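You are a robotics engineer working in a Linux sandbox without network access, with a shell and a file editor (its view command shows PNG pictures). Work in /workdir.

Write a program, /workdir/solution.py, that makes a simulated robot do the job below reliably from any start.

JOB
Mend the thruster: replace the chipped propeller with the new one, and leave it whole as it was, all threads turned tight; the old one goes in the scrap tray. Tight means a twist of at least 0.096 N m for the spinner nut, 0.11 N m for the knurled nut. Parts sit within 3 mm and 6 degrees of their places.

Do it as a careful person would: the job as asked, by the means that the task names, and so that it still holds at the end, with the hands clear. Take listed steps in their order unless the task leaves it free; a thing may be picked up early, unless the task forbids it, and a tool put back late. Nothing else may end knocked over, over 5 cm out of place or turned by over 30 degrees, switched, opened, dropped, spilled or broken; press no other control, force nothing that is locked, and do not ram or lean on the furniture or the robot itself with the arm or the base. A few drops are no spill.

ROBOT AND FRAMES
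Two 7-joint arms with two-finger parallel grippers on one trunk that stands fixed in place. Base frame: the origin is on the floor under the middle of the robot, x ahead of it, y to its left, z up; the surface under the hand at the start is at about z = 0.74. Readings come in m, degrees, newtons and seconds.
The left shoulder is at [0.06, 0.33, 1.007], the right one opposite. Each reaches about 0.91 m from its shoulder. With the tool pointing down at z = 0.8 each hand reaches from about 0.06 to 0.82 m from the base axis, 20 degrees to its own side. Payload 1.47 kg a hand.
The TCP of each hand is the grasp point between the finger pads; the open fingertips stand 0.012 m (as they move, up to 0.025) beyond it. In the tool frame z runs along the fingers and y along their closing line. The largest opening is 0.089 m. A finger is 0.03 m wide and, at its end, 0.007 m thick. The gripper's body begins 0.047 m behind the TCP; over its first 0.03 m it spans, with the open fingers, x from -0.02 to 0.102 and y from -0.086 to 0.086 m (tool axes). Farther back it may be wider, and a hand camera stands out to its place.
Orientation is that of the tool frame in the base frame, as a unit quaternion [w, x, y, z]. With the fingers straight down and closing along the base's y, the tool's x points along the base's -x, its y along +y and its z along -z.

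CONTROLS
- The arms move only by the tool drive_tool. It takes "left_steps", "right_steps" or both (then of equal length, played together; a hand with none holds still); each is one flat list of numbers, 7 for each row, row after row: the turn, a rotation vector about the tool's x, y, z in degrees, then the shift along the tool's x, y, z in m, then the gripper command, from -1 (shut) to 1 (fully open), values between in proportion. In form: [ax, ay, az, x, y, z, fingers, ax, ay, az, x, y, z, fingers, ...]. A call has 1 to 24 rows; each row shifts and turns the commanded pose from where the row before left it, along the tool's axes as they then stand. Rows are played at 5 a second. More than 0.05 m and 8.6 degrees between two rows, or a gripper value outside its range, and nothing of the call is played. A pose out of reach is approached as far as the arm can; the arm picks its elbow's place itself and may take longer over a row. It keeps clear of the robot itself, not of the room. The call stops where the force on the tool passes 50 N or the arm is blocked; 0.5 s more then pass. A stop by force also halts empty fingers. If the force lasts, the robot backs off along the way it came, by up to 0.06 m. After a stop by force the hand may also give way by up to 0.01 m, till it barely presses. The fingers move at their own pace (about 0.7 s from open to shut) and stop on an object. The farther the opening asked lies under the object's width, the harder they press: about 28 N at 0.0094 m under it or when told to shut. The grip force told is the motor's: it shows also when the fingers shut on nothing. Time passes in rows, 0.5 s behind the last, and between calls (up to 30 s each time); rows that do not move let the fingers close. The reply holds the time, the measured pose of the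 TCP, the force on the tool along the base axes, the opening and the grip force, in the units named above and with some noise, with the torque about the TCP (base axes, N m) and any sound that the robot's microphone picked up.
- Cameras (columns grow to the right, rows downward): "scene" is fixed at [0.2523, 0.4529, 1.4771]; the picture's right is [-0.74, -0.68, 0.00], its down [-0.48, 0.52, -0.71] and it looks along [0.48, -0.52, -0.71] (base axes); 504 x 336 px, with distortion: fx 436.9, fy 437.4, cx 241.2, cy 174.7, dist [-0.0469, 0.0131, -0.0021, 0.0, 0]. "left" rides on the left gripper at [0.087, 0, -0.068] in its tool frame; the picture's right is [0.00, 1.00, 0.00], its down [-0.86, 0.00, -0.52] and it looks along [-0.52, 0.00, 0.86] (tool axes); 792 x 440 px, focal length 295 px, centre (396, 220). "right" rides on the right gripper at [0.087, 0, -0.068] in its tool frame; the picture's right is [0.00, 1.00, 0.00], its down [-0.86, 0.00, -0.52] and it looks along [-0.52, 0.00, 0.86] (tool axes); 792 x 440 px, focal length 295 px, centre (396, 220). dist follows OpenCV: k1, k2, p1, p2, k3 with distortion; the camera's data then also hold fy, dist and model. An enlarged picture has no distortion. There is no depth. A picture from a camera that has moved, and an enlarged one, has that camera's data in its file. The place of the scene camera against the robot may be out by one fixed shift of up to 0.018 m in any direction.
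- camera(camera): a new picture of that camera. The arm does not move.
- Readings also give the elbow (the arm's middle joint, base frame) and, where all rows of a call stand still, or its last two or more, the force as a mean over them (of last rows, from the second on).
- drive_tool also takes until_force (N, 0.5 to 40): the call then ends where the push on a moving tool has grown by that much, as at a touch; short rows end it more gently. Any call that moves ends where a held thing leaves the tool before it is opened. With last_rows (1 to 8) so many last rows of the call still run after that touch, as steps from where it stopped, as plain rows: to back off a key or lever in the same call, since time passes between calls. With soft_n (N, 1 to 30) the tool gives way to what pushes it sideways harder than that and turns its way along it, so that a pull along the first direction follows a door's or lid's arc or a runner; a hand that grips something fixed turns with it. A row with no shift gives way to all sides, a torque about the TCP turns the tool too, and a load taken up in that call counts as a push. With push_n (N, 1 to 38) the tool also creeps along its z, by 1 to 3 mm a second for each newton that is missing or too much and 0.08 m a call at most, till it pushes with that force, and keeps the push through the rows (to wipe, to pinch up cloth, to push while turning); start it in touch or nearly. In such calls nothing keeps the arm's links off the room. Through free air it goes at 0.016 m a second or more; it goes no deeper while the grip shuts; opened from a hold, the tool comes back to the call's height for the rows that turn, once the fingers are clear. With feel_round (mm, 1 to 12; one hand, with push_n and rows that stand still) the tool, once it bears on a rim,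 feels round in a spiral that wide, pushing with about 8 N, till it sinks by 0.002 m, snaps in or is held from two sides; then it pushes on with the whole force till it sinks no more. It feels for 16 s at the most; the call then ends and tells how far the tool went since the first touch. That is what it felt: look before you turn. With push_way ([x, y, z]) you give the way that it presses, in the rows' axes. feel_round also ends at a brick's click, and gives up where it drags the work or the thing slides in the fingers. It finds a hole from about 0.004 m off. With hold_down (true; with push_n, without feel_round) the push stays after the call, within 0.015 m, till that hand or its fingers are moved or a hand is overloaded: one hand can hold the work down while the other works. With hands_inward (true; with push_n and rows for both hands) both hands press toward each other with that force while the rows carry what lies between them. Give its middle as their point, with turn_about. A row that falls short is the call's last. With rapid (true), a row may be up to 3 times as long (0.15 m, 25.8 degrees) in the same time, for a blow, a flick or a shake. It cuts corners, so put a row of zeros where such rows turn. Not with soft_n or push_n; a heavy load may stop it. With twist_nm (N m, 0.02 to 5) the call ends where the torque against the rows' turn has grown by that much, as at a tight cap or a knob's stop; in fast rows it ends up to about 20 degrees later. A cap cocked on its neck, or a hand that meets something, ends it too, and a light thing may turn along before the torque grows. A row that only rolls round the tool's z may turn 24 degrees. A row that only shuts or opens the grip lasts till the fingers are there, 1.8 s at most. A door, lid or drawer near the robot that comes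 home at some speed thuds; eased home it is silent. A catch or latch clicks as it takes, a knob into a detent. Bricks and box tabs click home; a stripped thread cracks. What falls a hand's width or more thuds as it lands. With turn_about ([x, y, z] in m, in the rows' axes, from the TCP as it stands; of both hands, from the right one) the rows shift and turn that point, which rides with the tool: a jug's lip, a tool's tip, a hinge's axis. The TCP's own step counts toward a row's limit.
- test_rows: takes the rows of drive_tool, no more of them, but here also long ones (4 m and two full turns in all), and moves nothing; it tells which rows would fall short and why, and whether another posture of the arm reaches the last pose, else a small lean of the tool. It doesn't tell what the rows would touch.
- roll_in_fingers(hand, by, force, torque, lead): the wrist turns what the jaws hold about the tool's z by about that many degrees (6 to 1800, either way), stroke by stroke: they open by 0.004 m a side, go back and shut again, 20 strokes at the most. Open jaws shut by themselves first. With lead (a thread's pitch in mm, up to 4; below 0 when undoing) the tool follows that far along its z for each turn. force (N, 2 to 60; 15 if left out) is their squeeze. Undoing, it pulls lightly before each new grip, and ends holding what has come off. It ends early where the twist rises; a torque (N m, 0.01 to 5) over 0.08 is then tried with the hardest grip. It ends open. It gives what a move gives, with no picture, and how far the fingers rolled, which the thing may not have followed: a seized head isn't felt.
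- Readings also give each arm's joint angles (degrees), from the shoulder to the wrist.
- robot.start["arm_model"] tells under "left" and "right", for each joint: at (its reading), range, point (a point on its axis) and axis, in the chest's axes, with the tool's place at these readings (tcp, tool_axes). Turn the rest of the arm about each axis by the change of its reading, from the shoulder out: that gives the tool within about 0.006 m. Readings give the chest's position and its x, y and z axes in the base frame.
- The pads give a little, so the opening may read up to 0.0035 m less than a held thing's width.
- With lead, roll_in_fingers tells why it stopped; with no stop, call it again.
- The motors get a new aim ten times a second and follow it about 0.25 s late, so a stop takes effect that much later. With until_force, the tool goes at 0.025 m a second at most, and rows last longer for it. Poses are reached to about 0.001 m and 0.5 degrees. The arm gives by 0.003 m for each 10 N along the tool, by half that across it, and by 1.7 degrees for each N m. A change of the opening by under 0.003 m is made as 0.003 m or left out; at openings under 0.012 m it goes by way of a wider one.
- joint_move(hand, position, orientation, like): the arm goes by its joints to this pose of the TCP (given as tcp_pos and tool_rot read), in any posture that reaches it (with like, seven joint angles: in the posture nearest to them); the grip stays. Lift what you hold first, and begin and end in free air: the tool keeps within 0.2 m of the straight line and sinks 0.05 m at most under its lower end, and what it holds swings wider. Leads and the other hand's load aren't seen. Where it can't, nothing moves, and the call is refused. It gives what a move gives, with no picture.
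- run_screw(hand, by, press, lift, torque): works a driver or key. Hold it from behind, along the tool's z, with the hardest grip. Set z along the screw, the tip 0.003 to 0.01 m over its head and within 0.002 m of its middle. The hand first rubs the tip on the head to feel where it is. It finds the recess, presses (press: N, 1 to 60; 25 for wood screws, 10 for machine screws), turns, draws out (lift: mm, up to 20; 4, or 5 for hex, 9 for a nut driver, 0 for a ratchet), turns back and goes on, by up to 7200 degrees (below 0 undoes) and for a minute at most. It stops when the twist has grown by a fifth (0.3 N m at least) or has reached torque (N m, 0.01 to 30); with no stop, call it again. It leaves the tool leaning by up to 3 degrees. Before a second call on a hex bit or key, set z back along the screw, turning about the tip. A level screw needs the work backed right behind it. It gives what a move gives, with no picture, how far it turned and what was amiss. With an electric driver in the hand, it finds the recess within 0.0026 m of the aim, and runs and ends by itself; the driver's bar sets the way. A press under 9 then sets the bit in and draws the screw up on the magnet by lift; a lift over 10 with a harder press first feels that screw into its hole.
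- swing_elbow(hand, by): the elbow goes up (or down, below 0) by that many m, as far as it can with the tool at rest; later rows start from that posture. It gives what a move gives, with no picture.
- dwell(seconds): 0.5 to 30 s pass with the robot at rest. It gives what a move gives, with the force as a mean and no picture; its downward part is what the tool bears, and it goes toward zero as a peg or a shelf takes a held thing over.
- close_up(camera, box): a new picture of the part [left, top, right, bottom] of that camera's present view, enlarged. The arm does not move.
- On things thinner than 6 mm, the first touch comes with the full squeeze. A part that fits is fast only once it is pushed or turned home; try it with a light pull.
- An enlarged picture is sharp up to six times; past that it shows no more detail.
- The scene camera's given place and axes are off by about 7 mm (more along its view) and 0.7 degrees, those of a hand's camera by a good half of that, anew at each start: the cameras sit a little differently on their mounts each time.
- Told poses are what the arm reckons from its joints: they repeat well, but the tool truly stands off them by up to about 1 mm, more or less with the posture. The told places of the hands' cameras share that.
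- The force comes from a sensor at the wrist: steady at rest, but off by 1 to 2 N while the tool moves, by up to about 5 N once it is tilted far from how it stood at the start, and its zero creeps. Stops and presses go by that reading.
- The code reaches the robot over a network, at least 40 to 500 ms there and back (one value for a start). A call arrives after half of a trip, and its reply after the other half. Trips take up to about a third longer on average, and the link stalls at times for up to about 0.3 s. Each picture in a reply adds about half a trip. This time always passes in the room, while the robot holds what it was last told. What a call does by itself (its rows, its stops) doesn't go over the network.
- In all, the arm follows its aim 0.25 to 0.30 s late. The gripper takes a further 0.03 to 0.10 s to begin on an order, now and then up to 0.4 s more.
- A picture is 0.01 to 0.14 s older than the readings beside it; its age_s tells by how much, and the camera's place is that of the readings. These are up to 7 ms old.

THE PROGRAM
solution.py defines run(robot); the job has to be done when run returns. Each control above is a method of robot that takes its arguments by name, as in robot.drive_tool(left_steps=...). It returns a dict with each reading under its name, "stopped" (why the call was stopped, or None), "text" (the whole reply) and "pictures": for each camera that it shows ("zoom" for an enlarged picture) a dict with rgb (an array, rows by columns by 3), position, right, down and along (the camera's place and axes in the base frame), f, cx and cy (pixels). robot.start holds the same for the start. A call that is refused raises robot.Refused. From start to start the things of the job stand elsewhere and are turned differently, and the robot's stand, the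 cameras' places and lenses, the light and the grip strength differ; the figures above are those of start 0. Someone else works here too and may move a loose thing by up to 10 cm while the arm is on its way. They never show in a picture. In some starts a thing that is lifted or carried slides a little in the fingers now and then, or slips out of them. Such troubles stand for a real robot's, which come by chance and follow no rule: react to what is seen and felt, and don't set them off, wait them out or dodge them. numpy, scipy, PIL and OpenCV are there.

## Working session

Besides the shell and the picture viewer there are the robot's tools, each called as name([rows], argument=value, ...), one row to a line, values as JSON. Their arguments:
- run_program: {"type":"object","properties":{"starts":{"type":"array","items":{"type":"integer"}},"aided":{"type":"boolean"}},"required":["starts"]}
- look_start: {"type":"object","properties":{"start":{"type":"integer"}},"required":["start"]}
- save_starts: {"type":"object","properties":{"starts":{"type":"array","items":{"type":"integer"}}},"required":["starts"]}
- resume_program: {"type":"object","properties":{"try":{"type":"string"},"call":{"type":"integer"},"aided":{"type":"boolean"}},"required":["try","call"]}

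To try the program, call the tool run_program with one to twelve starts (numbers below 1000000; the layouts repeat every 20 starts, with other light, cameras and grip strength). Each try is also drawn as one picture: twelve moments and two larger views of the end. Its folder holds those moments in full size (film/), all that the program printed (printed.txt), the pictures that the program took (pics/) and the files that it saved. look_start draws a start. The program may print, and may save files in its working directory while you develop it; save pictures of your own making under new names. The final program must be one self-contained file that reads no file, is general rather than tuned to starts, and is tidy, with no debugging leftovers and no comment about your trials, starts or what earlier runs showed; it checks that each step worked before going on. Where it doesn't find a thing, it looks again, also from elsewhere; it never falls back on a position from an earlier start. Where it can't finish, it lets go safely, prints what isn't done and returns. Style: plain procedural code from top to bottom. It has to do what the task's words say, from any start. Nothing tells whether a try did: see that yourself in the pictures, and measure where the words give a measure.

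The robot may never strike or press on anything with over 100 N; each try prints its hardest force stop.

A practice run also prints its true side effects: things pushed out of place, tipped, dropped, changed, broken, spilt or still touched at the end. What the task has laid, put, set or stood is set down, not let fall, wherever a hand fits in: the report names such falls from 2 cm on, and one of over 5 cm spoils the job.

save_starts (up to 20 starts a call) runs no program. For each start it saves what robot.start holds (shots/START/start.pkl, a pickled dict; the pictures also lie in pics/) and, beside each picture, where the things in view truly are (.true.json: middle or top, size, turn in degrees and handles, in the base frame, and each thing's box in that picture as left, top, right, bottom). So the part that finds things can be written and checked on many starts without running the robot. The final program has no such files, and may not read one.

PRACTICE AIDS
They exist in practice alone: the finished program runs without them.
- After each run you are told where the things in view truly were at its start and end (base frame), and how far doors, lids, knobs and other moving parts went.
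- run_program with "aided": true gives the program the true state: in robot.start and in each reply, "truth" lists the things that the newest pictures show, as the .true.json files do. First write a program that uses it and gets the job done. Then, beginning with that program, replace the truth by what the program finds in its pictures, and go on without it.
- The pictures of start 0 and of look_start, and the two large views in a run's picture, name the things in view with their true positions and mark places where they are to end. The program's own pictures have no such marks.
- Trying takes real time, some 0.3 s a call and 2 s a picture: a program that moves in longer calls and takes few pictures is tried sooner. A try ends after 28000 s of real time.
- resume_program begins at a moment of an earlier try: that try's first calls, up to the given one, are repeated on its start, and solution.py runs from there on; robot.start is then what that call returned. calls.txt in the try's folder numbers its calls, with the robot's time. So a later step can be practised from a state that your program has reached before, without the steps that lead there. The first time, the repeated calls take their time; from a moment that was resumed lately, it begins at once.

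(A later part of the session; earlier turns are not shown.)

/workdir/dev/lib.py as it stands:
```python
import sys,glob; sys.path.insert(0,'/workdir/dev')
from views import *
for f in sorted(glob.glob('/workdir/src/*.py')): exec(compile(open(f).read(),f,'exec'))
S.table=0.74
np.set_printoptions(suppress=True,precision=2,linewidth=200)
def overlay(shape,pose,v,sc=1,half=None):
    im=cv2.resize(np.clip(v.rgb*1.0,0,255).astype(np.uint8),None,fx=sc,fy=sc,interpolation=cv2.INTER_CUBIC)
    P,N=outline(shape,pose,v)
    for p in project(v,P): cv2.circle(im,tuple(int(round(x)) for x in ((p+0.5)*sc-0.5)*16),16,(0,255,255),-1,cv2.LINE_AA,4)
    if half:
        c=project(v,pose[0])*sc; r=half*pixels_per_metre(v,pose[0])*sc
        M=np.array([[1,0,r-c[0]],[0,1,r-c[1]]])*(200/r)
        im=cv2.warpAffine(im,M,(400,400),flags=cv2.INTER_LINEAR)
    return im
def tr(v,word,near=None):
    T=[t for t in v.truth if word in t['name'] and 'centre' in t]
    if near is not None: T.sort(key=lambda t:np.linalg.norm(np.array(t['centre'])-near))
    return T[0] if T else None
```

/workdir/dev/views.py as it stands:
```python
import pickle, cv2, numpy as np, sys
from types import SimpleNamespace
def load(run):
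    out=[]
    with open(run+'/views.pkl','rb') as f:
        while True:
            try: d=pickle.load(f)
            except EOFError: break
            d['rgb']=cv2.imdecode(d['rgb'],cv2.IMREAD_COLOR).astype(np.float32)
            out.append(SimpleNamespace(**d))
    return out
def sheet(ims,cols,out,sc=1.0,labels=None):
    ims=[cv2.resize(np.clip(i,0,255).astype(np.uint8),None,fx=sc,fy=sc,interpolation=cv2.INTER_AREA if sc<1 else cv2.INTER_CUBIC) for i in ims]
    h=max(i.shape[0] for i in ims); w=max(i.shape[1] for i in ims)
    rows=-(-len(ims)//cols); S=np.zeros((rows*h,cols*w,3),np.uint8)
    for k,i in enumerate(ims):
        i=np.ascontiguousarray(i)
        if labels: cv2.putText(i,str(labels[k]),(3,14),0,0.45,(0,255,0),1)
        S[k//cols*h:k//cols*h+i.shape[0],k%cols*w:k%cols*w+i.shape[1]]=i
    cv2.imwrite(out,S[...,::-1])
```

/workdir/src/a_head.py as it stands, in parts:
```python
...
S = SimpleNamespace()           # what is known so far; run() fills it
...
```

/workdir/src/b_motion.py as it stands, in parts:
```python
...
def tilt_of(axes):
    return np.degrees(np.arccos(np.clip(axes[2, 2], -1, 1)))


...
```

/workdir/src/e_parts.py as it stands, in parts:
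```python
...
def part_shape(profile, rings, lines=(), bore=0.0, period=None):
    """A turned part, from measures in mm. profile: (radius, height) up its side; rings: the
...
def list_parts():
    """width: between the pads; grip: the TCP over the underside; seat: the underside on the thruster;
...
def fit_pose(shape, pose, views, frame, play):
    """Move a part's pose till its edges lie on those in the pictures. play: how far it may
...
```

View /tmp/m.png

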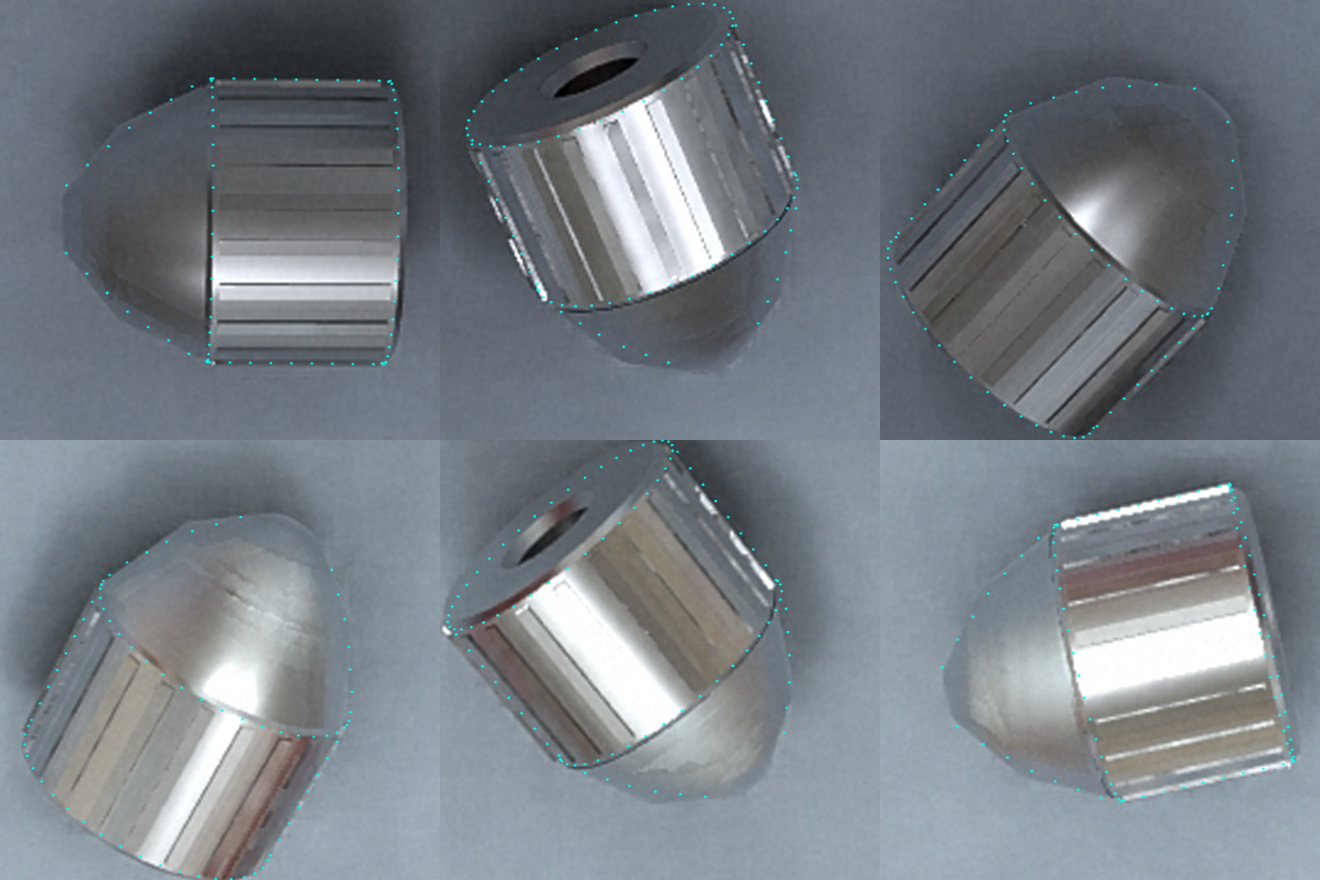

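```bash
cd /workdir && cat > dev/t_dims.py <<'E'
exec(open('/workdir/dev/lib.py').read())
S.parts=list_parts()
V=pickle.load(open('/tmp/hand.pkl','rb'))
for v in V: v.rgb=v.rgb.astype(np.float32)
def test(idx,shape=None,label=''):
    E=[];T=[]
    for v in V:
        if v.part not in idx: continue
        part=S.parts[v.part]; sh=shape or part.shape
        p0=v.tool[0]+v.tool[1]@v.held[0]; t=tr(v,part.name,p0)
        pose,share=fit_pose(sh,(np.array(t['centre'])+0,v.tool[1]@v.held[1]),[v],v.tool[1],[0.003,0.0005,0.003,0.3,3,5])
        E.append([*(pose[0]-t['centre'])@v.tool[1]*1000,share,tilt_of(pose[1])-t['tilt']])
    E=np.array(E); print(label,len(E),'mean',E.mean(0),'sd',E.std(0))
if __name__=='__main__':
  test((0,1),None,'now')
  for r,rings in ((11.0,[(9.1,0,0),(11.0,5.2,0),(11.0,18.3,0),(2.3,19,0)]),(11.0,[(9.0,0,0),(11.0,5.2,0),(11.0,18.4,0),(10.4,19,0),(2.3,19,0)]),(11.0,[(9.0,0,0),(11.0,5.2,0),(10.5,19,0),(2.3,19,0)]),(11.1,[(9.0,0,0),(11.1,5.2,0),(11.0,18.5,0),(10.5,19,0),(2.25,19,0)])):
    test((0,1),part_shape([(9.1,0),(9.1,4.9),(r,5),(r,18.3),(10.5,19)],rings),rings)
  test((3,),None,'spinner')
  for r,h in ((10.2,12.9),(10.0,13.2),(10.0,13.5),(10.2,13.4)):
    test((3,),part_shape([(r,0),(r,13.3),(7.1,19.3),(2.6,23.5),(0,24)],[(r,0,0),(r,h,0)]),(r,h))
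  test((2,),None,'nozzle'); test((4,),None,'old'); test((5,),None,'new')
E
python3 dev/t_dims.py
```

```text
now 24 mean [-1.53  0.15  0.83  0.83  0.16] sd [0.49 0.5  0.69 0.05 0.38]
[(9.1, 0, 0), (11.0, 5.2, 0), (11.0, 18.3, 0), (2.3, 19, 0)] 24 mean [-1.07  0.15  0.31  0.82  0.56] sd [0.48 0.49 0.68 0.06 0.62]
[(9.0, 0, 0), (11.0, 5.2, 0), (11.0, 18.4, 0), (10.4, 19, 0), (2.3, 19, 0)] 24 mean [-0.99  0.15  0.33  0.84  0.43] sd [0.47 0.49 0.67 0.05 0.55]
[(9.0, 0, 0), (11.0, 5.2, 0), (10.5, 19, 0), (2.3, 19, 0)] 24 mean [-1.17  0.15  0.55  0.85  0.22] sd [0.47 0.49 0.66 0.03 0.43]
[(9.0, 0, 0), (11.1, 5.2, 0), (11.0, 18.5, 0), (10.5, 19, 0), (2.25, 19, 0)] 24 mean [-1.27  0.15  0.63  0.84  0.33] sd [0.48 0.49 0.67 0.05 0.48]
spinner 11 mean [ 0.07  0.29 -1.24  0.65  0.9 ] sd [0.39 0.33 0.66 0.05 0.9 ]
(10.2, 12.9) 11 mean [-1.23  0.29  0.33  0.68  1.2 ] sd [0.54 0.33 0.82 0.05 1.05]
(10.0, 13.2) 11 mean [-0.18  0.31 -0.55  0.68  0.89] sd [0.56 0.33 0.81 0.05 0.81]
(10.0, 13.5) 11 mean [-0.02  0.31 -0.67  0.68  1.2 ] sd [0.56 0.34 0.73 0.05 0.78]
(10.2, 13.4) 11 mean [-0.88  0.3   0.05  0.67  1.01] sd [0.52 0.34 0.7  0.06 0.68]
nozzle 9 mean [ 0.29  0.22 -0.3   0.77 -0.03] sd [0.45 0.44 0.65 0.03 0.4 ]
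old 6 mean [ 0.4   0.17 -1.03  0.68  0.9 ] sd [0.56 0.35 0.91 0.02 0.18]
new 5 mean [ 0.05  0.21 -0.67  0.66  0.88] sd [0.45 0.16 0.75 0.04 1.03]
```

```bash
cd /workdir && wc -l src/*.py && cat build.sh && cat src/a_head.py src/b_motion.py src/c_camera.py
```

```text
   49 src/a_head.py
  204 src/b_motion.py
  115 src/c_camera.py
   95 src/d_thruster.py
  186 src/e_parts.py
  177 src/f_table.py
  118 src/g_finding.py
  209 src/h_handling.py
   65 src/i_threads.py
  143 src/j_job.py
 1361 total
#!/bin/sh
# build.sh [dev tail]: src/*.py -> solution.py
cd /workdir; cat src/*.py > solution.py
[ -n "$1" ] && cat dev/tail_common.py "$@" >> solution.py
python3 -m py_compile solution.py
"""Replace the thruster's chipped propeller and build the thruster up again.

Lengths are in metres, angles in degrees, places in the base frame, heights over the
table. A part's pose is its middle and its axes, with z along its bore.
"""
from types import SimpleNamespace

import cv2
import numpy as np
from scipy import ndimage
from scipy.optimize import least_squares
from scipy.spatial.transform import Rotation

# The robot.
SIDE = {"left": 1, "right": -1}
SHOULDER = {"left": np.array([0.06, 0.33]), "right": np.array([0.06, -0.33])}
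REACH = (0.24, 0.71)            # from the shoulder, with the tool upright
WRIST_RANGE = 135               # how far the last joint is used, either way
LEAN_RANGE = (-30, 60)          # how far the hand can lean just over the table
ROW_TIME = 0.2
FULL_OPENING, FINGER_HALF = 0.089, 0.015
CAMERA_PLACE = np.array([0.0865, 0.0, -0.068])
CAMERA_AXES = np.array([[0, 1, 0], [-0.8555, 0, -0.5178], [-0.5178, 0, 0.8555]]).T
FOCAL, PICTURE = 295.4, np.array([792, 440])
TABLE_GUESS = 0.74

# The thruster and the tray.
STUD_SPACING = 0.046            # from the shaft
NOZZLE_TOP, NUT_TOP = 0.087, 0.106
SHAFT_TOP, STUD_TOP = 0.093, 0.101
THREAD_TURNS = 6
PLATE, PLATE_TOP = (0.08, 0.11), 0.008
TRAY, TRAY_FLOOR, TRAY_RIM = (0.10, 0.11), 0.004, 0.03

CARRY = 0.12                    # a part at this height passes over everything on the table
CLEAR = 0.15                    # so does an empty hand's TCP at this height
HIGH = 0.3                      # and here it has room to swing
TIGHT = 0.2                     # N m; well over what the job asks
MAP_HALF, MAP_STEP = 0.45, 0.003

S = SimpleNamespace()           # what is known so far; run() fills it


class Slipped(Exception):
    """The held part has left the fingers."""


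class Unfinished(Exception):
    """The job cannot go on."""


# ---------------------------------------------------------------- moving

def turn(axis, degrees):
    return Rotation.from_euler(axis, degrees, degrees=True).as_matrix()


def tool_axes(yaw, lean=0.0):
    """Fingers down, turned by yaw; a lean over 0 lifts the camera's side."""
    return turn("z", yaw) @ turn("y", lean) @ np.diag([-1.0, 1.0, -1.0])


def yaw_of(axes):
    return np.degrees(np.arctan2(-axes[0, 1], axes[1, 1]))


def tilt_of(axes):
    return np.degrees(np.arccos(np.clip(axes[2, 2], -1, 1)))


def nearest_turn(angle, near, period=360):
    return near + (angle - near + period / 2) % period - period / 2


def apart(a, b):
    """The level distance between places."""
    return np.linalg.norm(np.asarray(a)[..., :2] - np.asarray(b)[..., :2], axis=-1)


def at(xy, height):
    """The point that lies that high over the table."""
    return np.array([xy[0], xy[1], S.table + height])


def tip_length(opening):
    """How far the fingertips stand beyond the TCP."""
    return np.interp(opening, [0.02, 0.03, 0.045, 0.06, 0.075, 0.089],
                     [0.0247, 0.0245, 0.0229, 0.0205, 0.0167, 0.0117])


def corner_depth(opening, lean):
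    """How far the fingers' lowest corner lies under the TCP."""
    return tip_length(opening) * np.cos(np.radians(lean)) + FINGER_HALF * abs(np.sin(np.radians(lean)))


def middle_yaw(hand, xy):
    """The yaw at which the last joint is in the middle of its range."""
    way = np.asarray(xy)[:2] - SHOULDER[hand]
    return np.degrees(np.arctan2(way[1], way[0])) + 180 * SIDE[hand]


def easy_yaw(hand, xy, wish=0.0):
    middle = middle_yaw(hand, xy)
    return np.clip(wish, middle - WRIST_RANGE, middle + WRIST_RANGE)


def reaches(hand, xy):
    return REACH[0] <= apart(xy, SHOULDER[hand]) <= REACH[1]


def within_reach(hand, xy):
    distance = apart(xy, SHOULDER[hand])
    return SHOULDER[hand] + (xy[:2] - SHOULDER[hand]) * np.clip(distance, 0.28, 0.66) / distance


def hand_for(place, goal):
    """The hand that best serves both places; if neither can, the one nearer to the first."""
    hand = min(SIDE, key=lambda name: max(apart(place, SHOULDER[name]), apart(goal, SHOULDER[name])))
    if reaches(hand, place) and reaches(hand, goal):
        return hand
    return min(SIDE, key=lambda name: abs(apart(place, SHOULDER[name]) - 0.45))


def command(name, **args):
    S.reading = getattr(S.robot, name)(**args)
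    if S.held and opening_of(S.held.hand) < 0.4 * S.held.width:
        held, S.held = S.held, None
        held.part.pose, held.part.seen = pose_in_hand(held), False
        adopt_reading(held.hand)
        raise Slipped
    return S.reading


def tool_pose(hand):
    w, x, y, z = S.reading[hand + "_tool_rot"]
    return np.array(S.reading[hand + "_tcp_pos"]), Rotation.from_quat([x, y, z, w]).as_matrix()


def pose_in_hand(held):
    place, axes = tool_pose(held.hand)
    return place + axes @ held.middle, axes @ held.axes


def opening_of(hand):
    return S.reading[hand + "_gripper_width"]


def adopt_reading(hand):
    """Take the measured pose as the one that the next rows start from."""
    place, axes = tool_pose(hand)
    rough = middle_yaw(hand, place) + SIDE[hand] * S.reading[hand + "_joint angles"][6]
    S.aim[hand] = SimpleNamespace(place=place, axes=axes, yaw=nearest_turn(yaw_of(axes), rough),
                                  lean=np.degrees(np.arctan2(axes[2, 0], -axes[2, 2])))


def note_drift(hand):
    """Have the next move make up for where the arm has come to rest."""
    place, axes = tool_pose(hand)
    aim = S.aim[hand]
    if np.linalg.norm(place - aim.place) > 0.0004:
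        aim.place = place
    if Rotation.from_matrix(aim.axes.T @ axes).magnitude() > np.radians(0.35):
        aim.axes = axes


def settle(hand):
    command("dwell", seconds=0.5)
    note_drift(hand)


def finger_command(opening):
    return float(np.clip(2 * opening / FULL_OPENING - 1, -1, 1))


def set_fingers(hand, opening):
    S.fingers[hand] = finger_command(opening)
    command("drive_tool", **{hand + "_steps": [0, 0, 0, 0, 0, 0, S.fingers[hand]]})


def move(hand, place=None, yaw=None, lean=0.0, point=(0, 0, 0), speed=0.2, **guard):
    """Take a point that rides with the tool along a straight line.
    Returns why the move was stopped, or None."""
    aim = S.aim[hand]
    start, first_lean, row_turn = aim.place + aim.axes @ point, aim.lean, 7
    place = start if place is None else np.asarray(place, float)
    yaw = aim.yaw if yaw is None else yaw
    near_and_upright = np.linalg.norm(place - start) < 0.003 and lean == 0 and abs(aim.lean) < 2
    if near_and_upright and abs(yaw - aim.yaw) > row_turn and not np.any(point):
        start, first_lean, row_turn, speed = np.array([*place[:2], start[2]]), lean, 23, 0.004
    count = int(np.ceil(max(1, np.linalg.norm(place - start) / (speed * ROW_TIME),
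                            np.hypot(yaw - aim.yaw, lean - first_lean) / row_turn)))
    rows, last, last_axes = [], aim.place, aim.axes
    for share in np.linspace(0, 1, count + 1):
        axes = tool_axes(aim.yaw + share * (yaw - aim.yaw), first_lean + share * (lean - first_lean))
        here = start + share * (place - start) - axes @ point
        row = [*Rotation.from_matrix(last_axes.T @ axes).as_rotvec(degrees=True), *last_axes.T @ (here - last)]
        if share or np.abs(row).max() > 1e-7:
            rows.append([round(float(value), 7) for value in row] + [S.fingers[hand]])
        last, last_axes = here, axes
    for first in range(0, len(rows), 24):
        reply = command("drive_tool", **{hand + "_steps": sum(rows[first:first + 24], [])}, **guard)
        why = reply["stopped"] or ("out of reach" if "out of reach" in reply["text"] else None)
        if why:
            adopt_reading(hand)
            if "left the tool" in why:
                settle(hand)
            return why
    S.aim[hand] = SimpleNamespace(place=last, axes=last_axes, yaw=yaw, lean=lean)
    return None


def rise(hand, height, **how):
    """Go straight up until the TCP is at least that high."""
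    aim = S.aim[hand]
    if aim.place[2] < S.table + height - 0.002:
        return move(hand, at(aim.place, height), lean=aim.lean, **how)
    return None


def travel(hand, xy, height):
    """Go over a place with the wrist in its middle, which keeps the shoulder from winding up."""
    move(hand, yaw=middle_yaw(hand, S.aim[hand].place))
    yaw = middle_yaw(hand, xy)
    move(hand, at(xy, height), yaw)
    if abs(S.reading[hand + "_joint angles"][2]) > 20:
        rise(hand, HIGH)
        x, y, z, w = Rotation.from_matrix(tool_axes(yaw)).as_quat().tolist()
        try:
            command("joint_move", hand=hand, position=S.aim[hand].place.tolist(), orientation=[w, x, y, z],
                    like=[float(180 - SIDE[hand] * yaw), 10, 0, 95, 0, 75, 0])
        except S.robot.Refused:
            command("swing_elbow", hand=hand, by=0.2)
        adopt_reading(hand)
        move(hand, at(xy, height), yaw)


def stand_aside(hand):
    spot = [0.33, 0.40 * SIDE[hand]]
    if apart(S.aim[hand].place, spot) > 0.02:
        rise(hand, CLEAR)
        travel(hand, spot, HIGH)


def go_over(hand, xy, height, yaw, opening):
    """Bring the empty hand over a place, by a way that clears everything."""
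    stand_aside("left" if hand == "right" else "right")
    rise(hand, CLEAR)
    S.fingers[hand] = finger_command(opening)
    if apart(S.aim[hand].place, xy) > 0.06:
        travel(hand, xy, height)
    if np.linalg.norm(S.aim[hand].place - at(xy, height)) > 0.002:
        move(hand, at(xy, height))
    move(hand, at(xy, height), yaw)


# ---------------------------------------------------------------- pictures

def camera_pose(tool, mount):
    """Place and axes (right, down, along) of a hand's camera; mount is its error."""
    place, axes = tool
    return (place + axes @ (CAMERA_PLACE + mount[:3]),
            axes @ CAMERA_AXES @ Rotation.from_rotvec(mount[3:]).as_matrix())


def project(view, points):
    q = (np.asarray(points) - view.eye) @ view.axes
    return view.centre + view.f * q[..., :2] / np.maximum(q[..., 2:], 1e-3)


def take_picture(hand, point=None, radius=0.03):
    """The hand camera's whole view, or a close-up of a ball round a point."""
    settle(hand)
    tool = tool_pose(hand)
    eye, axes = camera_pose(tool, S.mount[hand])
    if point is None:
        picture = S.robot.camera(camera=hand)["pictures"][hand]
    else:
        q = (point - eye) @ axes
        half = np.clip(FOCAL * radius / q[2], 40, 220) * np.array([1.8, 1.0])
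        middle = np.clip(PICTURE / 2 + FOCAL * q[:2] / q[2], half, PICTURE - half)
        box = [int(round(v)) for v in (*(middle - half), *(middle + half))]
        picture = S.robot.close_up(camera=hand, box=box)["pictures"]["zoom"]
    return SimpleNamespace(rgb=np.asarray(picture["rgb"], np.float32), f=picture["f"],
                           centre=np.array([picture["cx"], picture["cy"]]), eye=eye, axes=axes,
                           tool=tool, opening=opening_of(hand))


def look_round(hand, xy, height, target_height=None, radius=None):
    """Three pictures from over a place, with the camera on three sides of it."""
    spot = within_reach(hand, xy)
    middle = middle_yaw(hand, spot)
    first = 1 if S.aim[hand].yaw > middle else -1
    views = []
    for wrist in (115 * first, 0, -115 * first):
        go_over(hand, spot, height, middle + wrist, FULL_OPENING)
        views.append(take_picture(hand, radius and at(xy, target_height), radius))
    return views


def behind_fingers(view, points, margin=0.001):
    """Which points the hand's own fingers hide from its camera."""
    place, axes = view.tool
    eye = (view.eye - place) @ axes
    ray = (points - place) @ axes - eye
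    ray[np.abs(ray) < 1e-9] = 1e-9
    gap, tip = view.opening / 2 - margin, tip_length(view.opening) + margin
    hidden = np.zeros(ray.shape[:-1], bool)
    for side in (-1, 1):
        for outer, end in ((0.011, tip), (0.018, tip - 0.010), (0.06, tip - 0.036)):
            a = (np.array([-0.0155 - margin, side * gap, -0.06]) - eye) / ray
            b = (np.array([0.0155 + margin, side * (gap + outer + margin), end]) - eye) / ray
            enter, leave = np.minimum(a, b).max(-1), np.maximum(a, b).min(-1)
            hidden |= (enter < leave) & (enter < 1) & (leave > 0)
    return hidden


def in_sight(view, points, margin=0.001):
    pixels = project(view, points)
    inside = ((pixels > 2) & (pixels < np.array(view.rgb.shape[1::-1]) - 3)).all(-1)
    return inside & ~behind_fingers(view, points, margin)


def level_grid(xy, half, step, height):
    """A square of points on a level plane; rows run along x, columns along y."""
    run = np.arange(-round(half / step), round(half / step) + 1) * step
    x, y = np.meshgrid(xy[0] + run, xy[1] + run, indexing="ij")
    return np.dstack([x, y, np.full_like(x, S.table + height)])


def pixels_per_metre(view, point):
    return view.f / ((point - view.eye) @ view.axes[:, 2])


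def sample(view, grid):
    """The picture's colours at a grid of points."""
    pixels = project(view, grid).astype(np.float32)
    return cv2.remap(view.rgb, pixels[..., 0], pixels[..., 1], cv2.INTER_LINEAR,
                     borderMode=cv2.BORDER_REPLICATE)


def ring_mean(image, inner, outer):
    """The mean over a ring round each pixel; the radii are in pixels."""
    size = int(outer) + 1
    distance = np.hypot(*np.mgrid[-size:size + 1, -size:size + 1])
    kernel = ((distance >= inner) & (distance <= outer)).astype(np.float32)
    return cv2.filter2D(np.asarray(image, np.float32), -1, kernel / kernel.sum())


def peaks(score, apart, count, least):
    """Indices of the highest local maxima."""
    score, found = score.copy(), []
    while len(found) < count and score.max() > least:
        i, j = np.unravel_index(score.argmax(), score.shape)
        found.append((i, j))
        cv2.circle(score, (int(j), int(i)), int(apart), float(least), -1)
    return found


def colour_masks(rgb):
    """Where the colours of the things of the job are."""
    r, g, b = np.moveaxis(np.asarray(rgb, np.float32) + 4, -1, 0)
    usual = np.median(rgb[::4, ::4].max(-1))
    yellow = (g > 0.58 * r) & (g < 1.05 * r) & (b < 0.7 * g)
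    plain = np.minimum(np.minimum(r, g), b) > 0.62 * np.maximum(np.maximum(r, g), b)
    return dict(orange=(g < 0.72 * r) & (g > 0.42 * r) & (b < 0.6 * g) & (r > 60),
                red=(g < 0.72 * r) & (b < 0.78 * r) & (b > 0.72 * g) & (r > 45),
                brass=yellow & (r > 0.75 * usual), olive=yellow & (r < 0.75 * usual),
                plain=plain, dark=plain & (g < 0.95 * usual))
```

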